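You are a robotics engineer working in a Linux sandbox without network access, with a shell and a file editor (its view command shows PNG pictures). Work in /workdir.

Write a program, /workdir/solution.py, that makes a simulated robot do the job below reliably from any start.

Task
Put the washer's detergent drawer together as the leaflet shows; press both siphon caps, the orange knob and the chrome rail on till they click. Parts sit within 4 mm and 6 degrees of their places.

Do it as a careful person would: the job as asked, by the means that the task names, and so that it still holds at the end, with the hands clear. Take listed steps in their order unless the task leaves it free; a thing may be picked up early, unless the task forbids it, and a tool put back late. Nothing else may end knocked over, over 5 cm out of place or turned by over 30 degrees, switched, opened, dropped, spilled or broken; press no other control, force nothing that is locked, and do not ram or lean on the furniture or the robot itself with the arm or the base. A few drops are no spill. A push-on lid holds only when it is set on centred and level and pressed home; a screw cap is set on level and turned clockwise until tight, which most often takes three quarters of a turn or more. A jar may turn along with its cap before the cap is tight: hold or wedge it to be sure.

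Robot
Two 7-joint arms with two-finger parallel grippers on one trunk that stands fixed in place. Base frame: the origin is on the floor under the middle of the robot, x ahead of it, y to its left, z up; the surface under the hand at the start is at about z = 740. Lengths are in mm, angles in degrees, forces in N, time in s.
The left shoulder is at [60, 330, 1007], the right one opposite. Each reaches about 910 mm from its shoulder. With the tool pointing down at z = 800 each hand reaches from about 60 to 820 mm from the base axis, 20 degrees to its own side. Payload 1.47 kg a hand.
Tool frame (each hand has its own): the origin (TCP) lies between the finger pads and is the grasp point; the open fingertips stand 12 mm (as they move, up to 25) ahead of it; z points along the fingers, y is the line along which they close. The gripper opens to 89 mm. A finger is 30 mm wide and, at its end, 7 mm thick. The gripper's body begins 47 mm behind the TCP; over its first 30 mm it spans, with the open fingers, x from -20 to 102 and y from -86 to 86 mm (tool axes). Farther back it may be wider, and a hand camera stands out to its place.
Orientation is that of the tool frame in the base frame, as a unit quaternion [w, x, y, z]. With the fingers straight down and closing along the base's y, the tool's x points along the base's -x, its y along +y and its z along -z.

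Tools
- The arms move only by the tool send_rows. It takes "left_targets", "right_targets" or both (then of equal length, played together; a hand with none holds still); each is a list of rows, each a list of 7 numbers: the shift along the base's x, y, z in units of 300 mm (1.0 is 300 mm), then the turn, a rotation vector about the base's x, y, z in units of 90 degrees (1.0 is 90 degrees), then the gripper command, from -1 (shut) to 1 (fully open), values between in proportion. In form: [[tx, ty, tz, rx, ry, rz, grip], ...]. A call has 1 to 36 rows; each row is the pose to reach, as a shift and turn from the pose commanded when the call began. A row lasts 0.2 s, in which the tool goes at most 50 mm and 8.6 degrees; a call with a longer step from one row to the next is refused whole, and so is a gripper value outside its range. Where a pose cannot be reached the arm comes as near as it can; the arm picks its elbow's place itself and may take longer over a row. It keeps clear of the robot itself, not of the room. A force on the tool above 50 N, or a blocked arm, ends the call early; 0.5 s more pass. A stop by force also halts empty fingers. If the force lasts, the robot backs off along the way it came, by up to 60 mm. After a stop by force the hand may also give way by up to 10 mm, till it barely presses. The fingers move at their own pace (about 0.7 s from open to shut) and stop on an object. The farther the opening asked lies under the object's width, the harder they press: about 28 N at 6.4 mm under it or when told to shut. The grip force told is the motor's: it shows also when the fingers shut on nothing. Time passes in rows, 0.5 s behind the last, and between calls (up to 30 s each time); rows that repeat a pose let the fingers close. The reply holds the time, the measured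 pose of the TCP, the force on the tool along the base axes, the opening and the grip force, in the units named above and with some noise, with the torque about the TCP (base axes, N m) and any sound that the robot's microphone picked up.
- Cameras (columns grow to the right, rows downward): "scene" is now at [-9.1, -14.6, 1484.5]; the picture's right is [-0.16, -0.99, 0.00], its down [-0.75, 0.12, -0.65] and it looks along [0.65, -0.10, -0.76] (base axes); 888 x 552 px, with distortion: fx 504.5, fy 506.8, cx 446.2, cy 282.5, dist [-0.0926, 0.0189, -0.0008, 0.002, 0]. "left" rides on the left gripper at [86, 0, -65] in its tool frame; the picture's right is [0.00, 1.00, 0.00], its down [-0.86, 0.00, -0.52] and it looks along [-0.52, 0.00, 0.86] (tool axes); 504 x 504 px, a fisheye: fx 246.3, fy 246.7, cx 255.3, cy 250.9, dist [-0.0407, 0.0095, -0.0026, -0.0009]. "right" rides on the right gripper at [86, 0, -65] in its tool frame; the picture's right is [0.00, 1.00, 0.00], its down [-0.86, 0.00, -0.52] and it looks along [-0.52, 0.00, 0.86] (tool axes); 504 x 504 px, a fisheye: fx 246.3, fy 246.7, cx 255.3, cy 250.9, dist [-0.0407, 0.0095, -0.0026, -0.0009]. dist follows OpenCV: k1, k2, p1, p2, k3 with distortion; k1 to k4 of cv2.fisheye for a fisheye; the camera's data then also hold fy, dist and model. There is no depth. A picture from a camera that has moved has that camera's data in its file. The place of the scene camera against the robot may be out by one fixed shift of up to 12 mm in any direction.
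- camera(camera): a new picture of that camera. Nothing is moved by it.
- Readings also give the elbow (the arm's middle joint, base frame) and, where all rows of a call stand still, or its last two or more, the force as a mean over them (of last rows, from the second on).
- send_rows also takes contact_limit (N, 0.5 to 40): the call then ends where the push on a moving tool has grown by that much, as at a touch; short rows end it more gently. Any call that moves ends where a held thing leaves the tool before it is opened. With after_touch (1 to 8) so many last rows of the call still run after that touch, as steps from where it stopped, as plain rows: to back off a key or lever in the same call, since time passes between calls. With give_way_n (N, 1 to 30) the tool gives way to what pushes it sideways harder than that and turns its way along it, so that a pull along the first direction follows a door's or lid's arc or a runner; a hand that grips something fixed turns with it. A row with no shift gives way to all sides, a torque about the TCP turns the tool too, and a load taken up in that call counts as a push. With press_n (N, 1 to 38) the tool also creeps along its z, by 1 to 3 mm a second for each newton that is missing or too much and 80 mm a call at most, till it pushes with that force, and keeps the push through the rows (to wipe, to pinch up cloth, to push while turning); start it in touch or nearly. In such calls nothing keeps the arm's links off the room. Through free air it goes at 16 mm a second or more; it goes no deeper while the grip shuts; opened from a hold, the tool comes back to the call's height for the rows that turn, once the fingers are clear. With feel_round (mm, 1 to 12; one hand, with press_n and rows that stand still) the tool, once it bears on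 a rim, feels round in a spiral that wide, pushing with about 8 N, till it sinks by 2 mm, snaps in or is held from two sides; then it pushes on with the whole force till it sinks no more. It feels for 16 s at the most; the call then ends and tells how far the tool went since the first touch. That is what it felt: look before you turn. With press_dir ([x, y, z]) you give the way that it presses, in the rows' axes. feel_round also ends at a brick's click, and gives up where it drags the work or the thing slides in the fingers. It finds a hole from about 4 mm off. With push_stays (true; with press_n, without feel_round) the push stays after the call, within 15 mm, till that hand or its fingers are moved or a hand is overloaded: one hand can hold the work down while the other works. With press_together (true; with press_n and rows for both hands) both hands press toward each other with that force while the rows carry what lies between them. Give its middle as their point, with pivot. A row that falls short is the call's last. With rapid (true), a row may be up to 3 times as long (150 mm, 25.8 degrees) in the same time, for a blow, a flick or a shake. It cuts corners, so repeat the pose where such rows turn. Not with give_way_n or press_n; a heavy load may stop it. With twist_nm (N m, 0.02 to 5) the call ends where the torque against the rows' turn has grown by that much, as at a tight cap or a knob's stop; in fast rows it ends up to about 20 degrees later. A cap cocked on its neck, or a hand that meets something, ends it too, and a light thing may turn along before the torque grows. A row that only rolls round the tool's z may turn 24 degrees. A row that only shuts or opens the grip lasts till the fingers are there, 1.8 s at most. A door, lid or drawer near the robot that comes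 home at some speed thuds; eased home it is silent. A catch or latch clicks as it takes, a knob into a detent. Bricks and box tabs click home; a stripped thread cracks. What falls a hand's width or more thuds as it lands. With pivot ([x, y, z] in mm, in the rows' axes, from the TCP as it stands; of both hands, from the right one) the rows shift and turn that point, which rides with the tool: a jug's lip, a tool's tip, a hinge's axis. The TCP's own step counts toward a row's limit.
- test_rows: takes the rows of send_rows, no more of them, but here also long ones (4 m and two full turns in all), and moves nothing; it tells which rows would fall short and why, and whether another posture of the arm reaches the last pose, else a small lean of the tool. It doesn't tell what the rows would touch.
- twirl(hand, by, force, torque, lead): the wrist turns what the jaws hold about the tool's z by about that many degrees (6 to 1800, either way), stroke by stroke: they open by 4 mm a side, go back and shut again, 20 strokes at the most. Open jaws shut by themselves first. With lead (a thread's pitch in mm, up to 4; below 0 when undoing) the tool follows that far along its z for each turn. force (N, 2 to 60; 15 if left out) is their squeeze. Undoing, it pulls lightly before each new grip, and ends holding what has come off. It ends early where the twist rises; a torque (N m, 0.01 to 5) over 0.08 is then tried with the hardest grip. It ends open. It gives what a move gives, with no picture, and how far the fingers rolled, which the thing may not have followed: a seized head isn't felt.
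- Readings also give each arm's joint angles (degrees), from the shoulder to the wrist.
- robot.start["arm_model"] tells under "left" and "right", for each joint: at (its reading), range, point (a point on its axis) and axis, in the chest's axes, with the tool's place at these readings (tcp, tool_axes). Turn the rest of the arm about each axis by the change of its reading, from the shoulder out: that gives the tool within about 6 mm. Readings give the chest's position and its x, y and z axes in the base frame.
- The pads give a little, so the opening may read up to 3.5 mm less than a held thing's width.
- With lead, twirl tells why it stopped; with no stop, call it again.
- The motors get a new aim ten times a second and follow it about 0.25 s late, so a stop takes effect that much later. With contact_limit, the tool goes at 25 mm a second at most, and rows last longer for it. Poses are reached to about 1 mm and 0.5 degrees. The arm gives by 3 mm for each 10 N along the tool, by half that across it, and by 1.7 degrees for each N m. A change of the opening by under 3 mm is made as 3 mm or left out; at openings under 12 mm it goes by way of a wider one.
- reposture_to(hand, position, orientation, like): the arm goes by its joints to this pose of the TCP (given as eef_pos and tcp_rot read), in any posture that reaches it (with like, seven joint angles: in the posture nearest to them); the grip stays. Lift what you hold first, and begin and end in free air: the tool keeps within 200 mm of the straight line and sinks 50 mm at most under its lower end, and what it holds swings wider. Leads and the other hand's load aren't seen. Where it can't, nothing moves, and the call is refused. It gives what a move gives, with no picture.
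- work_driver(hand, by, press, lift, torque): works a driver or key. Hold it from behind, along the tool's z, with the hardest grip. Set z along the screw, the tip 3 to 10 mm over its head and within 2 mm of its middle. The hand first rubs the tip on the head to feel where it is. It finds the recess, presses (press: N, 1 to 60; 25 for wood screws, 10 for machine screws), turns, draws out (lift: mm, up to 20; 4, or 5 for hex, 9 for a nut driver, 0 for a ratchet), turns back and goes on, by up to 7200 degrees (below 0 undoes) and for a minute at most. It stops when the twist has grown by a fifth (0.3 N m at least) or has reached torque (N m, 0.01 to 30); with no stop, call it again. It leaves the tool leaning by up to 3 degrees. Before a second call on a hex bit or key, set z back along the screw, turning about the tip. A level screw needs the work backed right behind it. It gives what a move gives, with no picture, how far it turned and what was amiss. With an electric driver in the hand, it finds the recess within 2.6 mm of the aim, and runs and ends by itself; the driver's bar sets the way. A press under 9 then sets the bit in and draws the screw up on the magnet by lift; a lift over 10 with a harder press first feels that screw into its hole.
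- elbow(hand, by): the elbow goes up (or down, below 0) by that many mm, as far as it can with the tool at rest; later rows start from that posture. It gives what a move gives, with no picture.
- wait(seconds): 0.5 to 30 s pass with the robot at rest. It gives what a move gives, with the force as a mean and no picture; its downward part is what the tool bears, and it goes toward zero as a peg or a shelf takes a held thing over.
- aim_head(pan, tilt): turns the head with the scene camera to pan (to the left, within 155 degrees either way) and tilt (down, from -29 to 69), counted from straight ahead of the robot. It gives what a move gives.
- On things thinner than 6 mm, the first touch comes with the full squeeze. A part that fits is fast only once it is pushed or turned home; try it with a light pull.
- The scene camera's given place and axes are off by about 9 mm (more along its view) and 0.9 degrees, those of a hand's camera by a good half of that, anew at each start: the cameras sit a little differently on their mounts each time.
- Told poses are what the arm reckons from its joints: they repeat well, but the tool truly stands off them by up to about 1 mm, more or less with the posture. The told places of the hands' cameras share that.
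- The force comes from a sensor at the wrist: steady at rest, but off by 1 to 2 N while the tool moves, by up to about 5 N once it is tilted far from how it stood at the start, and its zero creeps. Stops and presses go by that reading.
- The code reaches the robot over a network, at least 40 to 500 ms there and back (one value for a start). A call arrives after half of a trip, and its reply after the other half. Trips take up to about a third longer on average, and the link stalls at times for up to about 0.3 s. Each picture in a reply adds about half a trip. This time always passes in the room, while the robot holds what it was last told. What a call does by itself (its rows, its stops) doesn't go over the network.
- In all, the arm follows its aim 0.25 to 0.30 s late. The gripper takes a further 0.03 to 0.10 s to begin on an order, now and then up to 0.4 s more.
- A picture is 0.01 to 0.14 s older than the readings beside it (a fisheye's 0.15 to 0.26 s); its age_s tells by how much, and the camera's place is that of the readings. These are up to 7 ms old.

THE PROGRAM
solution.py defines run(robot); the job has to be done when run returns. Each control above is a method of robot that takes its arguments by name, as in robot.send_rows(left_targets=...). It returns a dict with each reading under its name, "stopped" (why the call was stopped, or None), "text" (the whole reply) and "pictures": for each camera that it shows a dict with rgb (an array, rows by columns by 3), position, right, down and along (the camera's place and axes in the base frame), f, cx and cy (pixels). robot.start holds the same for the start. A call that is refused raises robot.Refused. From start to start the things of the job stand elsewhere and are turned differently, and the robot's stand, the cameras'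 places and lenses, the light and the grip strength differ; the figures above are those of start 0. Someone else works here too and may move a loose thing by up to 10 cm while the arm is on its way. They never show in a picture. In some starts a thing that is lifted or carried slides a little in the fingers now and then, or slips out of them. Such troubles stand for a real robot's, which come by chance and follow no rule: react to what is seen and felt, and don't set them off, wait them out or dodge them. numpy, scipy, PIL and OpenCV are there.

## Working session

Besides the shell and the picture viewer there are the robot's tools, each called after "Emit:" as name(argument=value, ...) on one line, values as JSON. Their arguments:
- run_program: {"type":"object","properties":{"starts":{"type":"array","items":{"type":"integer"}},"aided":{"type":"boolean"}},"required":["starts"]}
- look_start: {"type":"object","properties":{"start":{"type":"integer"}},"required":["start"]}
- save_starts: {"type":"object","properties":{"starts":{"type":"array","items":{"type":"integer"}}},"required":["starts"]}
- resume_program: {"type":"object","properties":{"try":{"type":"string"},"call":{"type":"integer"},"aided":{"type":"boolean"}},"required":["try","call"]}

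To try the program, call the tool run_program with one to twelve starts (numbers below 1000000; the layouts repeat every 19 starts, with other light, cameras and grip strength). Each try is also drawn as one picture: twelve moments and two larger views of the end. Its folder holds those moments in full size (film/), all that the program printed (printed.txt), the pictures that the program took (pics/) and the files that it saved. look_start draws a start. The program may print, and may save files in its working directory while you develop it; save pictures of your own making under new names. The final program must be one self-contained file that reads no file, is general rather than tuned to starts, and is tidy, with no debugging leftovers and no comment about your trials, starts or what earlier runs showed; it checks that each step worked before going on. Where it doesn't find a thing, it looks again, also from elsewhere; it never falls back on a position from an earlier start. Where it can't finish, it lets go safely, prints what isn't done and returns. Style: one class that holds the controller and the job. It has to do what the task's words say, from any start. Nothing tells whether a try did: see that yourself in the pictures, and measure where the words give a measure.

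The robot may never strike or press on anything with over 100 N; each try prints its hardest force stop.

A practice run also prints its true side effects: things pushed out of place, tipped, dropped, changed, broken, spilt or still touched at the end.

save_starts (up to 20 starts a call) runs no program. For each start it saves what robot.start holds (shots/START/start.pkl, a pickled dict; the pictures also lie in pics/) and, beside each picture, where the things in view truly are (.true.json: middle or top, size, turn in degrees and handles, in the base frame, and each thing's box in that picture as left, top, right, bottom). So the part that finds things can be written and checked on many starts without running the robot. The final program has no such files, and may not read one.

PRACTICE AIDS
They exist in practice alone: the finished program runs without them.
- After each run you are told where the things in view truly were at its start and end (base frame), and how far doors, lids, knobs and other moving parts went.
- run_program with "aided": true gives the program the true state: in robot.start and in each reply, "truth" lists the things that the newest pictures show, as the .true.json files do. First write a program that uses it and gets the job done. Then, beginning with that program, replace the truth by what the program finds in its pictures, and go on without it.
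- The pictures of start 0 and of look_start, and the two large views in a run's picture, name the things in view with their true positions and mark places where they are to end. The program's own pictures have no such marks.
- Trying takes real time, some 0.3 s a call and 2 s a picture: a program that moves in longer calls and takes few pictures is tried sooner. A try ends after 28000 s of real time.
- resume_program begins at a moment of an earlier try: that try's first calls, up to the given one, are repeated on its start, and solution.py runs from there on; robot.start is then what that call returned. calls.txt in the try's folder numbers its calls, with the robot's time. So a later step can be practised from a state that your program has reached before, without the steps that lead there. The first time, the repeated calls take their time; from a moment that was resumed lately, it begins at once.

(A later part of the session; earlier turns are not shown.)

```bash
cd /workdir && cat src/1_geom.py src/2_vision.py
```

```text
"""Assembles the washer's detergent drawer in the order of its leaflet.

The drawer shell is first set down where both hands reach it. Each part is then found by fitting
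a model of its outline to the pictures, picked up, measured against the shell by both hand cameras,
lowered into its place by touch, pressed home where it snaps on, and checked.

Lengths are in mm, angles in degrees, poses are 4 x 4 matrices. A part's own frame has its origin
in the middle of its underside, with the axes of the shell: x right, y to the back, z up.
"""
import re
from collections import namedtuple
from contextlib import suppress
from functools import cache
from itertools import product

import cv2
import numpy as np
from scipy.spatial import ConvexHull
from scipy.spatial.transform import Rotation

# ---------------------------------------------------------------- poses

X, Y, Z = np.eye(3)


def frame(position=(0, 0, 0), axes=np.eye(3)):
    pose = np.eye(4)
    pose[:3, :3], pose[:3, 3] = axes, position
    return pose


def spin(vector):
    return Rotation.from_rotvec(np.asarray(vector, float), degrees=True).as_matrix()


def spin_vector(axes):
    return Rotation.from_matrix(axes[:3, :3]).as_rotvec(degrees=True)


def level(x, y, z, yaw=0.0):
    return frame((x, y, z), spin(Z * yaw))


def shifted(pose, shift):
    return frame(pose[:3, 3] + shift, pose[:3, :3])


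def moved(pose, points):
    return np.asarray(points, float) @ pose[:3, :3].T + pose[:3, 3]


def nudged(pose, step, centre):
    """The pose shifted by step[:3] and turned by step[3:6] about centre, all in base axes."""
    turn = spin(step[3:6])
    return frame(turn @ (pose[:3, 3] - centre) + centre + step[:3], turn @ pose[:3, :3])


def unit(vector):
    return vector / (np.linalg.norm(vector, axis=-1, keepdims=True) + 1e-12)


def wrap(angle):
    return (angle + 180) % 360 - 180


def bearing(vector):
    return np.degrees(np.arctan2(vector[1], vector[0]))


def angle_between(a, b):
    return np.degrees(np.arccos(np.clip(unit(a) @ unit(b), -1, 1)))


def turn_onto(a, b):
    """The rotation vector that takes the direction a onto b."""
    return unit(np.cross(a, b)) * angle_between(a, b)


inverse = np.linalg.inv
length = np.linalg.norm

# ---------------------------------------------------------------- shapes: unions of convex solids

Shape = namedtuple("Shape", "solids planes corners centre points tangents face_a face_b")


def box(xs, ys, zs, bevel=0.0):
    corners = np.array(list(product(xs, ys, zs)), float)
    inward = bevel * np.sign(corners.mean(0) - corners)
    return np.vstack([corners + inward * keep for keep in 1 - np.eye(3)]) if bevel else corners


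def lathe(profile, step=12):
    angles = np.radians(np.arange(0, 360, step))
    return np.array([(r * np.cos(a), r * np.sin(a), z) for r, z in profile for a in angles])


def rounded(half_x, half_y, radius, profile):
    ring = lathe([(radius - inset, z) for inset, z in profile], step=30)
    return np.vstack([np.abs(ring) * [sx, sy, 1] + [sx * (half_x - radius), sy * (half_y - radius), 0]
                      for sx, sy in product((1, -1), (1, -1))])


def planes_of(solid):
    return np.unique(ConvexHull(solid).equations.round(5), axis=0)


def planes_at(pose, planes):
    to_own = inverse(pose)
    return [faces @ to_own for faces in planes]


def clearance(points, planes):
    """For each point, about how far it lies outside the nearest solid."""
    return np.min([(points @ faces[:, :3].T + faces[:, 3]).max(1) for faces in planes], axis=0)


def shape(*solids, spacing=2.0):
    """Samples the outer edges of the solids, with the normals of the two faces at each."""
    planes = [planes_of(solid) for solid in solids]
    samples = []
    for solid in solids:
        hull = ConvexHull(solid)
        for i, neighbours in enumerate(hull.neighbors):
            for k, j in enumerate(neighbours):
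                a, b = hull.equations[[i, j], :3]
                if j > i and a @ b < 0.9999:
                    start, end = solid[np.delete(hull.simplices[i], k)]
                    count = max(1, round(length(end - start) / spacing))
                    samples += [(start + (end - start) * (n + 0.5) / count, unit(end - start), a, b)
                                for n in range(count)]
    points, tangents, a, b = np.array(samples).transpose(1, 0, 2)
    outer = (clearance(points + 0.4 * a - 0.2 * b, planes) > 0) & (clearance(points + 0.4 * b - 0.2 * a, planes) > 0)
    corners = np.vstack(solids)
    centre = (corners.min(0) + corners.max(0)) / 2
    return Shape(solids, planes, corners, centre, points[outer], tangents[outer], a[outer], b[outer])


def slide_plate(half):
    return shape(box((-half, half), (-1.75, 1.75), (0, 45)), box((-12.8, 12.8), (-5.9, 5.9), (45, 61.2), 1))


CAP = shape(lathe([(9.4, 0), (9.4, 29)]), lathe([(9.4, 29), (13.4, 35), (13.4, 52.5), (12, 54)]))
TRAY_PARTS = shape(box((-125, 125), (-120, 120), (0, 4)),
                   *[box((-125, 125), (side * 115, side * 120), (0, 10.5)) for side in (1, -1)],
                   *[box((side * 120, side * 125), (-120, 120), (0, 10.5)) for side in (1, -1)])
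TRAY = shape(box((-124.5, 124.5), (-119.5, 119.5), (0, 10.5)), spacing=6)._replace(
    solids=TRAY_PARTS.solids, planes=TRAY_PARTS.planes)
SHAPES = {
    "shell": shape(
        box((-80, 80), (-100, -97.5), (0, 50)), box((-80, 80), (97.5, 100), (0, 50)),
        *[box((x - 1.25, x + 1.25), (-97.5, 97.5), (0, 50)) for x in (-78.75, -20.25, 26.75, 78.75)],
        box((-19, 25.5), (-8.5, -6), (0, 50)), box((28, 77.5), (-32.5, -30), (0, 30)),
        box((-77.5, -21.5), (56, 97.5), (47.5, 50)), box((-75, 75), (-118, -100), (0, 2.5)),
        box((-57, -43), (-107, -100), (2.5, 44)), box((43, 57), (-107, -100), (2.5, 44)), spacing=3),
    "left tray": TRAY,
    "right tray": TRAY,
    "blue cap": CAP,
    "pink cap": CAP,
    "gate": slide_plate(26.6),
    "divider": slide_plate(23.7),
    "insert": shape(rounded(23.1, 30, 5, [(1.2, 0), (0, 5), (0, 58)])),
    "cover": shape(box((-21, 21), (-43, 43), (0, 9)), box((-24.3, 24.3), (-46, 46), (9, 11.4)),
                   box((-7, 7), (-15, 15), (11.4, 25), 1)),
    "knob": shape(lathe([(12, 0), (12, 13.8), (10, 16)])),
    "panel": shape(box((-94.7, 94.7), (-6.3, 6.3), (0, 68.5)), box((-39, 39), (-3, 3), (68.5, 75.7)),
                   box((-62, -38), (6.3, 14.5), (0, 46)), box((38, 62), (6.3, 14.5), (0, 46)), spacing=3),
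    "rail": shape(box((-54.2, 54.2), (-10.4, 10.4), (0, 13.8))),
}


# ---------------------------------------------------------------- pictures

View = namedtuple("View", "rgb pose lens fisheye white blockers")
Match = namedtuple("Match", "points pixels across weights sides")
Fit = namedtuple("Fit", "pose score matches")

# Colours as log chroma (red against blue, green against both), counted from the shell's white.
OPPONENTS = unit(np.array([[1, 0, -1], [-1, 2, -1]]))
WOOD = np.array([0.27, 0.03])
COLOURS = {"blue cap": (-0.67, 0.04), "pink cap": (0.20, -0.37), "gate": (-0.68, 0.38), "divider": (0.90, 0.37),
           "insert": (-0.06, 0.44), "cover": (-0.73, 0.06), "knob": (0.86, 0.11)}


def project(view, points):
    local = (np.asarray(points, float) - view.pose[:3, 3]) @ view.pose[:3, :3]
    fx, fy, cx, cy, *k = view.lens
    x, y, z = np.moveaxis(local, -1, 0)
    if view.fisheye:
        radius = np.hypot(x, y) + 1e-9
        t = np.arctan2(radius, z)
        scale = t * np.polyval([*k[3::-1], 1], t * t) / radius
        u, v = x * scale, y * scale
    else:
        x, y = x / np.maximum(z, 1), y / np.maximum(z, 1)
        r2 = x * x + y * y
        scale = np.polyval([k[4], k[1], k[0], 1], r2)
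        u = x * scale + 2 * k[2] * x * y + k[3] * (r2 + 2 * x * x)
        v = y * scale + 2 * k[3] * x * y + k[2] * (r2 + 2 * y * y)
    return np.stack([fx * u + cx, fy * v + cy], -1)


def on_height(view, pixel, height):
    """Where the pixel's ray meets the level plane of that height; None if it points away."""
    fx, fy, cx, cy, *k = view.lens
    matrix = np.array([[fx, 0, cx], [0, fy, cy], [0, 0, 1]])
    undistort = cv2.fisheye.undistortPoints if view.fisheye else cv2.undistortPoints
    ray = view.pose[:3, :3] @ np.append(undistort(np.array([[pixel]], float), matrix, np.array(k)), 1)
    return view.pose[:3, 3] + ray * (height - view.pose[2, 3]) / ray[2] if unit(ray)[2] < -0.1 else None


def in_picture(view, pixels):
    size = np.array(view.rgb.shape[1::-1])
    inside = ((pixels > 6) & (pixels < size - 6)).all(-1)
    return inside & (length(pixels - view.lens[2:4], axis=-1) < 250) if view.fisheye else inside


def sample(image, pixels):
    pixels = np.clip(pixels, -9, 9999).astype(np.float32)
    return cv2.remap(image, pixels[..., 0], pixels[..., 1], cv2.INTER_CUBIC, borderMode=cv2.BORDER_REPLICATE)


def chroma(rgb):
    return np.log(np.maximum(rgb, 0) + np.float32(8)) @ OPPONENTS.T


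def likeness(rgb, white, colour):
    """0 to 1: how much the pixels look like that colour."""
    colour = np.asarray(colour)
    tint = chroma(rgb) - chroma(white)
    along = tint @ colour / (colour @ colour)
    across = np.abs(tint @ [-colour[1], colour[0]]) / (colour @ colour)
    least, spread = (0.5, 0.13) if angle_between(colour, WOOD) < 30 else (0.25, 0.25)
    return (np.clip((along - least) / 0.25, 0, 1) * np.clip(2 - across / (spread * np.maximum(along, 0.5)), 0, 1)
            * np.clip((rgb.max(-1) - 15) / 15, 0, 1))


def hidden(eye, points, planes):
    """Which points lie behind one of the solids, seen from the eye."""
    blocked = np.zeros(len(points), bool)
    for faces in planes:
        start = faces[:, :3] @ eye + faces[:, 3] + 0.1
        slope = (points - eye) @ faces[:, :3].T + 1e-9
        cross = -start / slope
        blocked |= np.where(slope < 0, cross, 0).max(1) < np.minimum(np.where(slope > 0, cross, 1).min(1), 1)
    return blocked


def outline_mask(view, solids, size=None, corner=(0, 0)):
    mask = np.zeros(size or view.rgb.shape[:2], np.uint8)
    for solid in solids:
        if (moved(inverse(view.pose), solid)[:, 2] > 1).all():
            pixels = np.clip((project(view, solid) - corner) * 8, -3e4, 3e4).astype(np.int32)
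            cv2.fillConvexPoly(mask, cv2.convexHull(pixels), 1, shift=3)
    return mask


def pixels_of(name, pose, view):
    return view.rgb[outline_mask(view, [moved(pose, solid) for solid in SHAPES[name].solids]) > 0]


def white_share(pixels, white):
    pale = (length(chroma(pixels) - chroma(white), axis=1) < 0.13) & (pixels.mean(1) > 0.65 * white.mean())
    return pale.sum() / (len(pixels) + 1)


def side_of(directions):
    """0 to 3: toward which of the four level sides each direction points most."""
    return np.round(np.arctan2(directions[:, 1], directions[:, 0]) / (np.pi / 2)).astype(int) % 4


def find_edges(name, pose, view, reach, others):
    """Looks up to reach pixels across each visible edge of the model for its edge in the picture.

    Returns the model's points, the pixels found, the directions across, and a weight for each.
    """
    model = SHAPES[name]
    eye = moved(inverse(pose), view.pose[:3, 3])
    sees_a, sees_b = (((eye - model.points) * face).sum(1) > 0 for face in (model.face_a, model.face_b))
    outward = model.face_a + model.face_b
    if name == "shell":
        use = (model.face_a[:, 2] > 0.9) | (model.face_b[:, 2] > 0.9)
        outward = outward * [1, 1, 0]
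    elif name in COLOURS or model is TRAY:
        use = sees_a != sees_b
        ray = unit(model.points[use] - eye)
        aside = unit(outward[use] - ray * (outward[use] * ray).sum(1, keepdims=True))
        use[use] = ~hidden(eye, eye + 3 * (model.points[use] + 1.5 * aside - eye), model.planes)
    else:
        use = sees_a | sees_b
    own = model.points[use]
    points = moved(pose, own)
    pixels = project(view, points)
    seen = in_picture(view, pixels)
    seen &= ~hidden(view.pose[:3, 3], points, planes_at(pose, model.planes) + others + view.blockers)
    if not seen.any():
        return Match(own[:0], pixels[:0], pixels[:0], np.zeros(0), np.zeros(0, int))
    own, pixels = own[seen], pixels[seen]
    across = unit(project(view, moved(pose, own + 0.1 * model.tangents[use][seen])) - pixels) @ [[0, 1], [-1, 0]]
    out = project(view, moved(pose, own + 0.1 * outward[use][seen])) - pixels
    across *= np.where((across * out).sum(1) < 0, -1, 1)[:, None]
    offsets = np.arange(-reach - 2, reach + 2.1, 0.5)
    line = pixels[:, None] + offsets[:, None] * across[:, None]
    along = across[:, None] @ [[0, 1], [-1, 0]]
    image = view.rgb.astype(np.float32)
    profile = sum(sample(image, line + side * along) for side in (-1, 0, 1)) / 3
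    step = profile[:, 3:-5] - profile[:, 5:-3]
    favour = 1.0
    if name in COLOURS:
        hue, behind = unit(np.exp((chroma(view.white) + COLOURS[name]) @ OPPONENTS)), unit(profile[:, 8:] + 8)
        strength = 1.5 * (step * unit(hue - behind * (behind @ hue)[..., None])).sum(2)
        like = likeness(profile, view.white, COLOURS[name])
        favour = np.clip(2 * (np.maximum(like[:, :-8], like[:, 1:-7]) - like[:, 8:]), 0, 1)
    elif name == "shell":
        strength = step[..., 2]
    else:
        strength = -step.mean(2) if model is TRAY else length(step, axis=2) / 3 ** 0.5
    strength = np.maximum(strength, 0)
    offsets = offsets[4:-4]
    peak = np.zeros_like(strength, bool)
    peak[:, 1:-1] = (strength[:, 1:-1] >= strength[:, :-2]) & (strength[:, 1:-1] > strength[:, 2:])
    merit = peak * favour * strength / (strength + 12)
    best = np.argmax(merit * np.exp(-0.7 * (offsets / reach) ** 2), 1).clip(1, len(offsets) - 2)
    index = np.arange(len(best))
    before, top, after = (strength[index, best + k] for k in (-1, 0, 1))
    found = offsets[best] + np.clip(0.25 * (before - after) / np.minimum(before - 2 * top + after, -1e-3), -0.25, 0.25)
    return Match(own, pixels + found[:, None] * across, across, np.clip(2.5 * merit[index, best] - 0.4, 0, 1),
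                 side_of(outward[use][seen]))


def misses(view, pose, match):
    """How far each edge point of the model lies from its match, in pixels (from close by, in 0.7 mm)."""
    points = moved(pose, match.points)
    coarseness = np.minimum(length(points - view.pose[:3, 3], axis=1) / view.lens[0] / 0.7, 1)
    return ((project(view, points) - match.pixels) * match.across).sum(1) * coarseness


def solve(residuals, start, spread, weights, scale):
    """Robust least squares; spread is how far each unknown is expected to lie from zero."""
    x = np.array(start, float)
    for _ in range(4):
        now = residuals(x)
        slopes = np.array([(residuals(x + 0.01 * e) - now) / 0.01 for e in np.eye(len(x))])
        weighted = slopes * weights / (1 + (now / scale) ** 2)
        x -= np.linalg.solve(weighted @ slopes.T + np.diag(spread ** -2.0), weighted @ now + x / spread ** 2)
    return x


def fit(name, guess, views, spread, others=(), reaches=(8, 5, 3, 2, 2), axes=np.eye(3)):
    """Moves the model onto its edges in the views; spread counts along and about the given axes.

    The score is the share of the visible edges, overall and side by side, found where the model has them.
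    """
    centre = moved(guess, SHAPES[name].centre)

    def pose_at(step):
        return nudged(guess, np.r_[axes @ step[:3], axes @ step[3:]], centre)

    def residuals(step):
        pose = pose_at(step)
        return np.concatenate([misses(view, pose, match) for view, match in zip(views, matches)])

    x = np.zeros(6)
    for reach in reaches:
        matches = [find_edges(name, pose_at(x), view, reach, list(others)) for view in views]
        weights = np.concatenate([match.weights for match in matches])
        if len(weights) < 12:
            return Fit(guess, 0.0, matches)
        x = solve(residuals, x, np.array(spread, float), weights, max(0.6, reach / 3))
    found, sides = weights * (np.abs(residuals(x)) < 1), np.concatenate([match.sides for match in matches])
    shares = np.bincount(sides, found, 4) / (np.bincount(sides, minlength=4) + 1)
    return Fit(pose_at(x), (found.mean() + shares.mean()) / 2, matches)


def best_fit(fits):
    return max(fits, key=lambda found: found.score, default=Fit(None, 0.0, []))


def from_above(view, centre, half, height, cell):
    """The picture as a map of the plane at that height (rows along x), its valid part, and its points."""
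    xs, ys = (c + np.arange(-h, h, cell) for c, h in zip(centre, half))
    points = np.dstack([*np.meshgrid(xs, ys, indexing="ij"), np.full((len(xs), len(ys)), height)])
    pixels = project(view, points)
    return sample(view.rgb.astype(np.float32), pixels), in_picture(view, pixels), points


def outline_guesses(name, rest, view, centre, half, count, known=()):
    """Poses at which the top edges of a thing, resting so, best match the edges outside the known solids."""
    model = SHAPES[name]
    cell = {"shell": 2.5, "panel": 2.0, "rail": 1.5}.get(name, 4.0)
    points, a, b = moved(rest, model.points), model.face_a @ rest[:3, :3].T, model.face_b @ rest[:3, :3].T
    top = (a[:, 2] > 0.9) | (b[:, 2] > 0.9)
    heights, counts = np.unique(points[top, 2].round(), return_counts=True)
    height = heights[counts.argmax()]
    top &= np.abs(points[:, 2] - height) < 1
    if model is TRAY:
        top &= (points * (a + b))[:, :2].sum(1) > 0
    spots, outward = points[top, :2] @ [1, 1j], unit((a + b)[top, :2]) @ [1, 1j]
    sides = side_of((a + b)[top])
    radius = int(np.abs(spots).max() / cell) + 2
    image, valid, grid = from_above(view, centre, np.add(half, radius * cell), height, cell)
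    eye = view.pose[:3, 3]
    covered = hidden(eye, eye + 2 * (grid.reshape(-1, 3) - eye), [*known, *view.blockers]).reshape(valid.shape)
    valid &= cv2.dilate(np.uint8(covered), np.ones((5, 5))) == 0
    image = cv2.GaussianBlur(np.log(np.maximum(image[..., 0 if model is TRAY else 2], 0) + 20), (0, 0), 0.8)
    slope = (cv2.Sobel(image, -1, 0, 1) + 1j * cv2.Sobel(image, -1, 1, 0)) * valid
    slope /= np.abs(slope) + (0.25 if name == "rail" else 0.8)
    if name == "rail":
        slope, power = slope ** 2, 2
    else:
        slope, power = slope if model is TRAY else -slope, 1
    field = np.dstack([slope.real, slope.imag]).astype(np.float32)
    guesses = []
    for yaw in np.arange(0, 360 if name == "shell" else 180, 3.0):
        turn = np.exp(1j * np.radians(yaw))
        cells, sign = spots * turn / cell + radius * (1 + 1j), (outward * turn) ** power
        patterns = np.zeros((4, 2 * radius + 1, 2 * radius + 1, 2), np.float32)
        for dx, dy in product((0, 1), (0, 1)):
            i, j = cells.real.astype(int) + dx, cells.imag.astype(int) + dy
            share = sign * (1 - np.abs(cells.real - i)) * (1 - np.abs(cells.imag - j)) / np.bincount(sides)[sides]
            np.add.at(patterns, (sides, i, j), np.c_[share.real, share.imag])
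        scores = sum(np.sqrt(cv2.matchTemplate(field, pattern, cv2.TM_CCORR).clip(0)) for pattern in patterns)
        for _ in range(2):
            _, score, _, (j, i) = cv2.minMaxLoc(scores)
            guesses.append((score, level(*grid[i + radius, j + radius, :2], 0, yaw) @ rest))
            cv2.circle(scores, (j, i), int(20 / cell), -1e9, -1)
    chosen = []
    for _, pose in sorted(guesses, key=lambda guess: -guess[0]):
        if len(chosen) < count and all(length(pose[:3, 3] - other[:3, 3]) > 12
                                       or length(spin_vector(pose @ inverse(other))) > 15 for other in chosen):
            chosen.append(pose)
    return chosen


def colour_guesses(name, rests, view, floor, known):
    """The resting poses whose outlines best cover a patch of the part's colour.

    floor(point) gives the height of what a thing there rests on; known are solids to leave out.
    """
    model = SHAPES[name]
    mask = (likeness(cv2.GaussianBlur(view.rgb, (0, 0), 0.7), view.white, COLOURS[name]) > 0.5).astype(np.uint8)
    mask = cv2.morphologyEx(mask * (1 - outline_mask(view, known)), cv2.MORPH_CLOSE, np.ones((3, 3)))
    count, labels, stats, middles = cv2.connectedComponentsWithStats(mask)
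    guesses = []
    for label in range(1, count):
        x, y, w, h, area = stats[label]
        spot = on_height(view, middles[label], floor(view.pose[:3, 3]) + 15) if area > 25 else None
        if spot is None:
            continue
        cell = length(spot - view.pose[:3, 3]) / view.lens[0]
        if not 0.45 < np.hypot(w, h) * cell / np.ptp(model.corners, axis=0).max() < 2.2:
            continue
        pad = max(w, h) // 2
        patch = np.pad(labels[y:y + h, x:x + w] == label, pad)
        corner = np.array([x - pad, y - pad])
        tried = []
        for rest, yaw in product(rests, range(0, 360, 15)):
            pose, aim = level(0, 0, floor(spot), yaw) @ rest, middles[label]
            for _ in range(2):
                middle = moved(pose, model.centre)
                target = on_height(view, aim, middle[2])
                pose = shifted(pose, (spot if target is None else target) - middle)
                drawn = outline_mask(view, [moved(pose, solid) for solid in model.solids], patch.shape, corner)
                moments = cv2.moments(drawn)
                aim = aim + middles[label] - corner - np.divide([moments["m10"], moments["m01"]], moments["m00"] + 1e-9)
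            tried.append(((drawn & patch).sum() / (drawn | patch).sum(), pose))
        guesses += sorted(tried, key=lambda guess: -guess[0])[:3 * len(rests)]
    return [pose for overlap, pose in sorted(guesses, key=lambda guess: -guess[0]) if overlap > 0.45][:4 * len(rests)]
```

```bash
cd /workdir && cat src/3_hand.py; sed -n 1,250p src/4_job.py
```

```text
# ---------------------------------------------------------------- the hands

HANDS = ("left", "right")
SIDE = {"left": 1, "right": -1}
OTHER = {"left": "right", "right": "left"}
SHOULDER = {hand: np.array([60, 330 * SIDE[hand], 1007]) for hand in HANDS}
PARKED = {hand: np.array([420.0, 380 * SIDE[hand], 1000]) for hand in HANDS}
OPEN = 89.0
REACH = 642.0  # from the shoulder to the wrist
TWIST = 125.0  # the wrist's turn to either side
HOVER = 55.0  # from here the last look is taken before a grasp
# How far the fingers may lean in a grasp, and how far toward their lower corner they then take the part.
LEANS = ((0, 0), (12, 1.5), (-12, -1.5), (24, 3), (-24, -3), (45, 5.5), (55, 7), (55, 11.5))
DOWN = np.diag([1.0, -1.0, -1.0])
CAMERA = frame((86, 0, -65), spin(Y * -31.2) @ spin(Z * 90))


def tool_axes(heading=0.0, pitch=0.0, roll=0.0):
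    """Fingers down with the camera toward the heading; pitch leans them toward the camera's side."""
    return spin(Z * heading) @ spin(X * roll) @ spin(Y * -pitch) @ DOWN


def looking_at(point, distance, heading=0.0, pitch=0.0):
    """The tool pose that has the point in the middle of the hand's picture."""
    axes = tool_axes(heading, pitch)
    return frame(point - axes @ moved(CAMERA, Z * distance), axes)


def fingertip(gap):
    """How far the fingers end ahead of the TCP at this opening."""
    return np.interp(gap, (0, 12, 26, 46, 70, 89), (24.3, 25.2, 25.0, 23.3, 18.6, 12.2))


def gripper_solids(gap):
    tip, inner = fingertip(gap), gap / 2
    finger = [box((-15, 15), (inner, inner + 7), (tip - 11, tip)),
              box((-15, 15), (inner, inner + 12.5), (tip - 40, tip - 11)),
              np.vstack([box((-13, 13), (inner, inner + 42), (tip - 40,)), box((-13, 13), (6, 50), (-50,))])]
    return finger + [solid * [1, -1, 1] for solid in finger] + [box((-27, 27), (-50, 50), (-200, -46))]


@cache
def gripper(gap):
    return shape(*gripper_solids(gap), box((62, 104), (-16, 16), (-90, -47)), box((-45, 62), (-45, 45), (-280, -100)),
                 spacing=4)


def stretch(hand, pose):
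    """The least distance from the shoulder at which the wrist can stand for this tool pose."""
    x, y, z = moved(inverse(pose), SHOULDER[hand])
    return np.hypot(np.hypot(x, y) - 76, z + 247)


def overlooking(hand, point, distance, heading=0.0):
    """The steepest view of the point for which the arm is neither stretched nor folded."""
    poses = [looking_at(point, distance, heading, pitch) for pitch in (31, 20, 40, 10, 0, 50)]
    return min(poses, key=lambda pose: max(abs(stretch(hand, pose) - 460), 160))


def inward(hand, pose):
    return unit((SHOULDER[hand] - pose[:3, 3]) * [1, 1, 0])


def posture(pose, ahead=0.0):
    """Place, heading and lean of the tool, with the heading within half a turn of ahead."""
    upright = pose[:3, :3] @ DOWN
    heading = 2 * bearing(Rotation.from_matrix(upright).as_quat()[[3, 2]])
    return np.r_[pose[:3, 3], ahead + wrap(heading - ahead), spin_vector(spin(Z * -heading) @ upright)[:2]]


def path(hand, start, end, pace):
    """Poses at most pace mm apart that set off and arrive gently and spare the wrist its dead zone."""
    ahead = bearing((start + end)[:3, 3] / 2 - SHOULDER[hand])
    first, last = posture(start, ahead), posture(end, ahead)
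    change = last - first
    rows = max(length(change[:3]) / pace, length(change[3:]) / 7.5)
    count = int(rows) + (3 if rows > 1 and pace > 10 else 1)
    speeds = np.minimum(np.minimum(np.arange(count) + 1, count - np.arange(count)) / 2.5, 1) if pace > 10 else np.ones(count)
    steps = first + np.outer(np.cumsum(speeds) / speeds.sum(), change)
    return [frame(step[:3], spin(Z * step[3]) @ spin([*step[4:], 0]) @ DOWN) for step in steps]


# ---------------------------------------------------------------- the parts, in the order of the leaflet

# side: that of its tray and of the hand it is meant for. supplied: how it is turned there (None: it is round).
# seat: its place in the shell. entry: the height at which its underside hangs clear of the shell.
# early: how far above its seat it may be let go. top: where it is pressed.
# grips: (cost, middle, closing direction, width). rests: the turns in which it can lie, the usual one first.
Part = namedtuple("Part", "side supplied seat entry early top snaps grips rests")
Grasp = namedtuple("Grasp", "cost hand tool width held direct opening", defaults=(0,))
Hold = namedtuple("Hold", "hand name pose width")


def cap(x):
    return Part("left", None, (x, 60, 12), 56, 12, (0, 0, 54.3), True,
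                [(0, (0, 0, 44), Y, 26), (20, (0, 0, 13), Y, 19), (30, (0, 0, 27), Z, 54)], (Y * 86, Y * 0, Y * 180))


def plate(x, y, width):
    return Part("left", -90, (x, y, 4), 57, 16, (0, 0, 62), False,
                [(0, (0, 0, 53), Y, 12), (12, (0, 0, 56), X, 26), (30, (0, 0, 36), X, width)], (X * 0, X * 85))


PARTS = {
    "blue cap": cap(3.2),
    "pink cap": cap(52.6),
    "gate": plate(-49.5, -5, 53),
    "divider": plate(52.7, 12, 47.5),
    "insert": Part("right", -90, (52.7, -65, 4), 57, 16, (0, 29, 58), False,
                   [(0, (0, 0, 54), Y, 60), (5, (0, 0, 54), X, 46)], (X * 0, X * 90, Y * 90)),
    "cover": Part("right", 0, (3.2, -53, 42), 58, 2, (0, 0, 25), False,
                  [(0, (0, 0, 19), Y, 30), (5, (0, 0, 19), X, 14)], (X * 0,)),
    "knob": Part("left", None, (-49.5, 76.5, 50), 65, 2, (0, 0, 16.3), True,
                 [(0, (0, 0, 10), unit(Y - X), 24)], (X * 0, X * 90)),
    "panel": Part("right", -90, (0, -116, 4), 56, 16, (0, 0, 77), False,
                  [(0, (0, 0, 63), Y, 13.5), (0, (-68, 0, 34.5), Z, 69), (0, (68, 0, 34.5), Z, 69)],
                  (X * 0, X * 90, X * -90)),
    "rail": Part("right", -90, (0, -116, 74), 88, 0, (0, 0, 15), True, [(0, (0, 0, 8), Y, 22)], (X * 0,)),
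}


def resting(name, turn):
    """The part turned so, with its middle over the origin and its lowest point on the level plane."""
    model, pose = SHAPES[name], frame(axes=spin(turn))
    pose = shifted(pose, -moved(pose, model.centre))
    return shifted(pose, -Z * moved(pose, model.corners)[:, 2].min())


def both_ways(name, pose):
    """The pose and, for the panel, its half turn, which only the clips and the ridge tell apart from it."""
    return [pose] + [nudged(pose, np.r_[0, 0, 0, Z * 180], moved(pose, Z * 34.25))] * (name == "panel")


def equivalents(name, pose):
    """The poses that the part may be taken to have, given that it looks the same in them."""
    part, standing = PARTS[name], abs(pose[2, 2]) > 0.8
    if name == "panel":
        turns = [0]
    elif part.supplied is not None:
        turns = [180 * (abs(wrap(bearing(pose[:3, 0]) - part.supplied)) > 90)] if standing else [0, 180]
    elif standing:
        turns = range(0, 360, 20)
    else:
        turns = [bearing(pose[2, :2]) - bearing(part.grips[0][2]) + turn for turn in (90, -90)]
    return [pose @ level(0, 0, 0, turn) for turn in turns]


def twist(hand, tool):
    """How far the hand's camera is turned from pointing away from the shoulder."""
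    ahead = bearing(tool[:3, 3] - SHOULDER[hand])
    return posture(tool, ahead)[3] - ahead


def placeable(held):
    """Whether the wrist can hold a part upright over the shell, given its pose in the tool frame."""
    return held[2, 2] < -0.68 and abs(posture(inverse(held))[3]) < 100


def passable(hand, held):
    """Whether the hand has the part by its top and bottom, the top toward the other hand."""
    return held[1, 2] * SIDE[hand] > 0.9


def grasps(name, hand, pose, now):
    """Every way of taking the part that the arm reaches, with its cost from the tool's present pose."""
    found = []
    rolls = (0, 3, -3, 6, -6, 9, -9) + ((20, -20) if SHAPES[name] is CAP else ())
    for part, (cost, middle, closing, width), side in product(equivalents(name, pose), PARTS[name].grips, (1, -1)):
        middle, across = moved(part, middle), side * part[:3, :3] @ closing
        slant = np.degrees(np.arcsin(np.clip(across[2], -1, 1)))
        heading = bearing(across) + 90
        turn = abs(wrap(heading - bearing(middle - SHOULDER[hand])))
        if abs(slant) > 30 or turn > TWIST:
            continue
        for (pitch, edgewise), roll in product(LEANS, rolls):
            axes = tool_axes(heading, pitch, roll - slant)
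            squared = nudged(part, np.r_[0, 0, 0, turn_onto(across, axes[:, 1])], middle)
            tool = frame(middle + axes @ (edgewise, 0, -fingertip(width)), axes)
            near, far = sorted(stretch(hand, tool @ frame(Z * -back)) for back in (0, HOVER))
            may_lean = near > 340 and 60 < turn < 110 and moved(tool, Z * -250)[1] * SIDE[hand] > 0
            if far > REACH or pitch > 30 and not may_lean:
                continue
            held = inverse(tool) @ squared
            effort = cost + 4 * abs(edgewise) + 5 * min(abs(roll), 10) + 0.05 * turn + 0.5 * max(200 - near, 0)
            effort += 0.05 * length(spin_vector(tool @ inverse(now))) - 0.2 * SIDE[hand] * middle[1]
            detour = 250 if name == "panel" and passable(hand, held) else 300 if hand == PARTS[name].side else 400
            options = [(effort + detour, False)] * (pitch < 30)
            if placeable(held):
                facing, *lean = posture(inverse(held))[3:]
                options.append((effort + 0.1 * abs(facing) + 0.7 * length(lean), True))
            found += [Grasp(total - 3 * depth, hand, tool @ frame(Z * depth), width, shifted(held, Z * -depth), direct)
                      for (total, direct), depth in product(options, (9, 6, 3))]
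    return found


# ---------------------------------------------------------------- the job

TABLE = 740.0  # roughly; its height is taken by touch
CLEAR = 96.0  # above the table: everything on it is lower than this
CROSS_WALL = np.array([3.25, -7.25, 30.0])  # the shell is carried by this point
WALL_JOINT = np.array([-20.25, -7.25, 50.0])  # and its height is felt here
NUDGES = ((0, 0), (0, -0.9), (0, 0.9), (1.2, 0), (-1.2, 0))  # tried in turn where a part does not go in
PLAUSIBLE, SURE = 0.55, 0.75  # scores of a fit
ATTEMPTS = 6  # at one step
ROUNDS = 2  # through the leaflet


class Setback(Exception):
    """A step did not go as planned."""


class DrawerAssembly:
    def __init__(self, robot):
        self.robot, self.reading = robot, robot.start
        self.opening = dict.fromkeys(HANDS, OPEN)
        self.mount = dict.fromkeys(("scene", *HANDS), np.eye(4))  # how each camera is off its told place
        self.white = dict.fromkeys(("scene", *HANDS))  # the shell's colour in each camera
        self.table = TABLE
        self.bench = None  # the place on the table to work at
        self.at = {}  # where each thing was last seen
        self.held = None
        self.fitted = []  # the parts in the shell
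        self.home = set()  # those of them that were felt to sit right
        self.fallen = set()
        self.missed = []  # tool poses at which a grasp came to nothing
        self.clicked = False

    # ------------------------------------------------------------ moving

    def tool(self, hand):
        axes = Rotation.from_quat(np.roll(self.reading[f"{hand}_tcp_rot"], -1)).as_matrix()
        return frame(self.reading[f"{hand}_eef_pos"], axes)

    def gap(self, hand):
        return self.reading[f"{hand}_finger_gap"]

    def holding(self, hand):
        return self.held is not None and self.held.hand == hand

    def held_pose(self):
        return self.tool(self.held.hand) @ self.held.pose

    def send(self, hand, poses, **options):
        """Plays the poses, listening for a click and minding that the held part is still there."""
        start, grip = self.tool(hand), 2 * self.opening[hand] / OPEN - 1
        rows = [np.r_[(pose - start)[:3, 3] / 300, spin_vector(pose @ inverse(start)) / 90, grip].tolist()
                for pose in poses]
        self.reading = self.robot.send_rows(**{f"{hand}_targets": rows}, **options)
        self.clicked |= bool(re.search(r"heard:.*(snap|click)", self.reading["text"]))
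        if self.held and (self.gap(self.held.hand) < self.held.width - 6 or "left the tool" in self.reading["text"]):
            name, pose, self.held = self.held.name, self.held_pose(), None
            self.at[name] = self.settled(name, pose)
            self.fallen.add(name)
            raise Setback(f"the {name} slipped out of the fingers")

    def move(self, hand, goal, gap=None, pace=45):
        """Goes to the goal through free air."""
        if gap is not None:
            self.opening[hand] = gap
        poses = path(hand, self.tool(hand), goal, pace)
        if len(poses) > 22:
            self.move(hand, poses[len(poses) // 2], pace=pace)
            return self.move(hand, goal, pace=pace)
        self.send(hand, poses + [goal])
        if self.reading["stopped"]:
            raise Setback(self.reading["stopped"])
        tool = self.tool(hand)
        if length((goal - tool)[:3, 3]) > 15 or length(spin_vector(goal @ inverse(tool))) > 5:
            raise Setback(f"the {hand} hand does not reach that far")

    def touch(self, hand, shift, force, pace=2):
        """Goes slowly by that shift, or until the tool is pushed; returns whether it was."""
        start = self.tool(hand)
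        count = int(min(length(shift) / pace + 1, 36))
        self.send(hand, [shifted(start, shift * (n + 1) / count) for n in range(count)], contact_limit=force)
        return bool(self.reading["stopped"])

    def grip(self, hand, gap):
        self.opening[hand] = float(np.clip(gap, 0, OPEN))
        self.send(hand, [self.tool(hand)] * 2)

    def above(self, hand, pose):
        """The pose, raised till the hand and its load pass over everything, and kept within reach."""
        corners = [gripper(26).corners, gripper(round(self.opening[hand])).corners]
        if self.holding(hand):
            corners.append(moved(self.held.pose, SHAPES[self.held.name].corners))
        pose = shifted(pose, Z * max(self.table + CLEAR - moved(pose, np.vstack(corners))[:, 2].min(), 0))
        return shifted(pose, inward(hand, pose) * max(stretch(hand, pose) - REACH + 10, 0))

    def rise(self, hand):
        goal = self.above(hand, self.tool(hand))
        if goal[2, 3] > self.tool(hand)[2, 3] + 3:
            self.move(hand, goal, pace=25)

    def travel(self, hand, goal, gap=None):
        """Goes up, across and down to the goal. The tool turns upright, as a far lean would flip the wrist."""
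        self.rise(hand)
        ends = self.tool(hand), goal
        headings = [posture(pose)[3] for pose in ends]
        for pose, heading in zip(ends, headings):
            if pose[2, 0] > 0.5 and abs(headings[1] - headings[0]) > 30:
                self.move(hand, self.above(hand, frame(pose[:3, 3], tool_axes(heading))), gap)
        over = self.above(hand, goal)
        self.move(hand, over, gap)
        if over[2, 3] > goal[2, 3]:
            self.move(hand, goal, pace=20)

    def park(self, hand):
        if length(self.tool(hand)[:3, 3] - PARKED[hand]) > 20:
            self.travel(hand, frame(PARKED[hand], DOWN))
        self.straighten(hand)

    def straighten(self, hand):
        """Resets an idle arm whose elbow has drifted to one side."""
        if abs(self.reading[f"{hand}_joint angles"][2]) > 40 and not self.holding(hand):
            self.rise(hand)
            self.reset_arm(hand)

    def reset_arm(self, hand):
        """Takes the arm to its waiting place, in a posture with every joint far from its ends."""
        for _ in range(3):
            with suppress(self.robot.Refused):
                tool = self.tool(hand)
                if length(tool[:3, 3] - PARKED[hand]) > 150 or tool[2, 3] < self.table + 200:
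                    self.send(hand, path(hand, tool, frame(PARKED[hand], tool[:3, :3]), 45))
                self.reading = self.robot.reposture_to(hand=hand, position=PARKED[hand].tolist(),
                                                       orientation=[0, 1, 0, 0], like=[0, 0, 0, 115, 0, 65, 0])
                return
            # No way was found from a wound-up posture: unwind the wrist and stand the tool upright first.
            unwind = SIDE[hand] * np.clip(self.reading[f"{hand}_joint angles"][6], -80, 80)
            self.send(hand, path(hand, self.tool(hand), self.tool(hand) @ level(0, 0, 0, unwind), 45))
            self.send(hand, path(hand, self.tool(hand), frame(PARKED[hand], DOWN), 45))

    def make_way(self, hand, point):
        """Takes the other hand away if it is near where this one is to work."""
        if (point[1] - self.tool(OTHER[hand])[1, 3]) * SIDE[hand] < 330:
            self.park(OTHER[hand])
        self.straighten(hand)

    def hand_for(self, point):
        """The hand on the point's side, with its way made clear."""
        hand = "left" if point[1] > 0 else "right"
        self.make_way(hand, point)
        return hand

    def hand_near(self, name):
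        return min(HANDS, key=lambda hand: length((self.tool(hand)[:3, 3] - self.middle(name))[:2]))

    # ------------------------------------------------------------ what is where

    def planes(self, *without):
        return [faces for name, pose in self.at.items() if name not in without and SHAPES[name] is not TRAY
                for faces in planes_at(pose, SHAPES[name].planes)]

    def solids(self, names):
        return [moved(self.at[name], solid) for name in names for solid in SHAPES[name].solids]

    def middle(self, name):
        return moved(self.at[name], SHAPES[name].centre)

    def seat(self, name):
        return self.at["shell"] @ frame(PARTS[name].seat)

    def missing(self):
        return [name for name in PARTS if name not in self.home]

    def tips_at(self, point):
        """The tool pose, square to the shell, with the shut fingertips at that point of it."""
        return self.at["shell"] @ frame(point + Z * fingertip(0), DOWN)

    def set_shell(self, pose):
        self.at["shell"] = level(*pose[:2, 3], self.table, bearing(pose[:3, 0]))
        self.at.update({name: self.seat(name) for name in self.fitted})

    def floor(self, point):
        """The height of the tray or table under the point."""
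        on_tray = any((np.abs(moved(inverse(self.at[f"{side} tray"]), point)[:2]) < (125, 120)).all() for side in HANDS)
        return self.table + 4 * on_tray

    def settled(self, name, pose):
        """The pose, lowered or raised till the part touches the tray or table."""
        corners = moved(pose, SHAPES[name].corners)
        return shifted(pose, Z * (self.floor(corners.mean(0)) - corners[:, 2].min()))

    def room(self, pose, gap, names):
        """How far the gripper stays from the table and from these things."""
        hand = gripper(round(gap))
        points = moved(pose, hand.points)
        least = points[:, 2].min() - self.table
        for name in names:
            model, place = SHAPES[name], self.at[name]
            own = moved(inverse(place), points)
            near = ((own > model.corners.min(0) - 8) & (own < model.corners.max(0) + 8)).all(1)
            if near.any():
                least = min(least, clearance(own[near], model.planes).min(),
                            clearance(moved(inverse(pose) @ place, model.points), hand.planes).min())
        return least

    # ------------------------------------------------------------ looking

    def picture(self, camera):
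        shot = self.robot.camera(camera=camera)["pictures"][camera]
        axes = Rotation.from_matrix(np.array([shot["right"], shot["down"], shot["along"]]).T).as_matrix()
        lens = np.array([shot["f"], shot["fy"], shot["cx"], shot["cy"], *shot["dist"]])
        blockers = [planes_of(moved(self.tool(hand), solid)) for hand in HANDS
                    for solid in gripper_solids(self.gap(hand))]
        return View(np.ascontiguousarray(shot["rgb"]), frame(shot["position"], axes) @ self.mount[camera], lens,
                    camera != "scene", self.white[camera], blockers)

    def find_large(self, name, view, centre, half):
        """The best fit for the shell or a tray within that stretch of the table."""
        spread = (12, 12, 12, 1, 1, 5) if name == "shell" else (10, 10, 1, 0.3, 0.3, 5)
        guesses = outline_guesses(name, level(0, 0, self.table), view, centre[:2], half, 3)
        found = best_fit(fit(name, guess, [view], spread) for guess in guesses)
        ray = found.pose[:3, 3] + 30 * Z - view.pose[:3, 3]
        place = found.pose[:3, 3] + ray * (self.table - found.pose[2, 3]) / ray[2]
        return found._replace(pose=level(*place, bearing(found.pose[:3, 0])))

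    def survey(self):
        """Finds the shell with the head's camera, and returns the picture."""
        for pan, tilt in ((0, 52), (15, 46), (-15, 46)):
            self.reading = self.robot.aim_head(pan=pan, tilt=tilt)
            view = self.picture("scene")
            found = self.find_large("shell", view, (530, 0), (290, 320))
            if found.score > 0.45:
                self.set_shell(found.pose)
                return view
        raise Setback("the shell is not to be seen")

    def find_shell(self, hand):
        """Finds the shell from close above, and returns the picture; asks the head's camera if it is gone."""
        for _ in range(2):
            self.travel(hand, overlooking(hand, moved(self.at["shell"], Z * 50), 230), gap=OPEN)
            view = self.picture(hand)
            found = self.find_large("shell", view, self.at["shell"][:3, 3], (125, 125))
            if found.score > 0.6:
                self.set_shell(found.pose)
                return view
            self.park(hand)
            self.survey()
        raise Setback("the shell is not where it seemed to be")

    def refit_shell(self, views, covers=()):
        """Brings the shell's place up to date from these pictures."""
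        found = fit("shell", self.at["shell"], views, (5, 5, 0.5, 0.2, 0.2, 2), [*self.planes("shell"), *covers])
```

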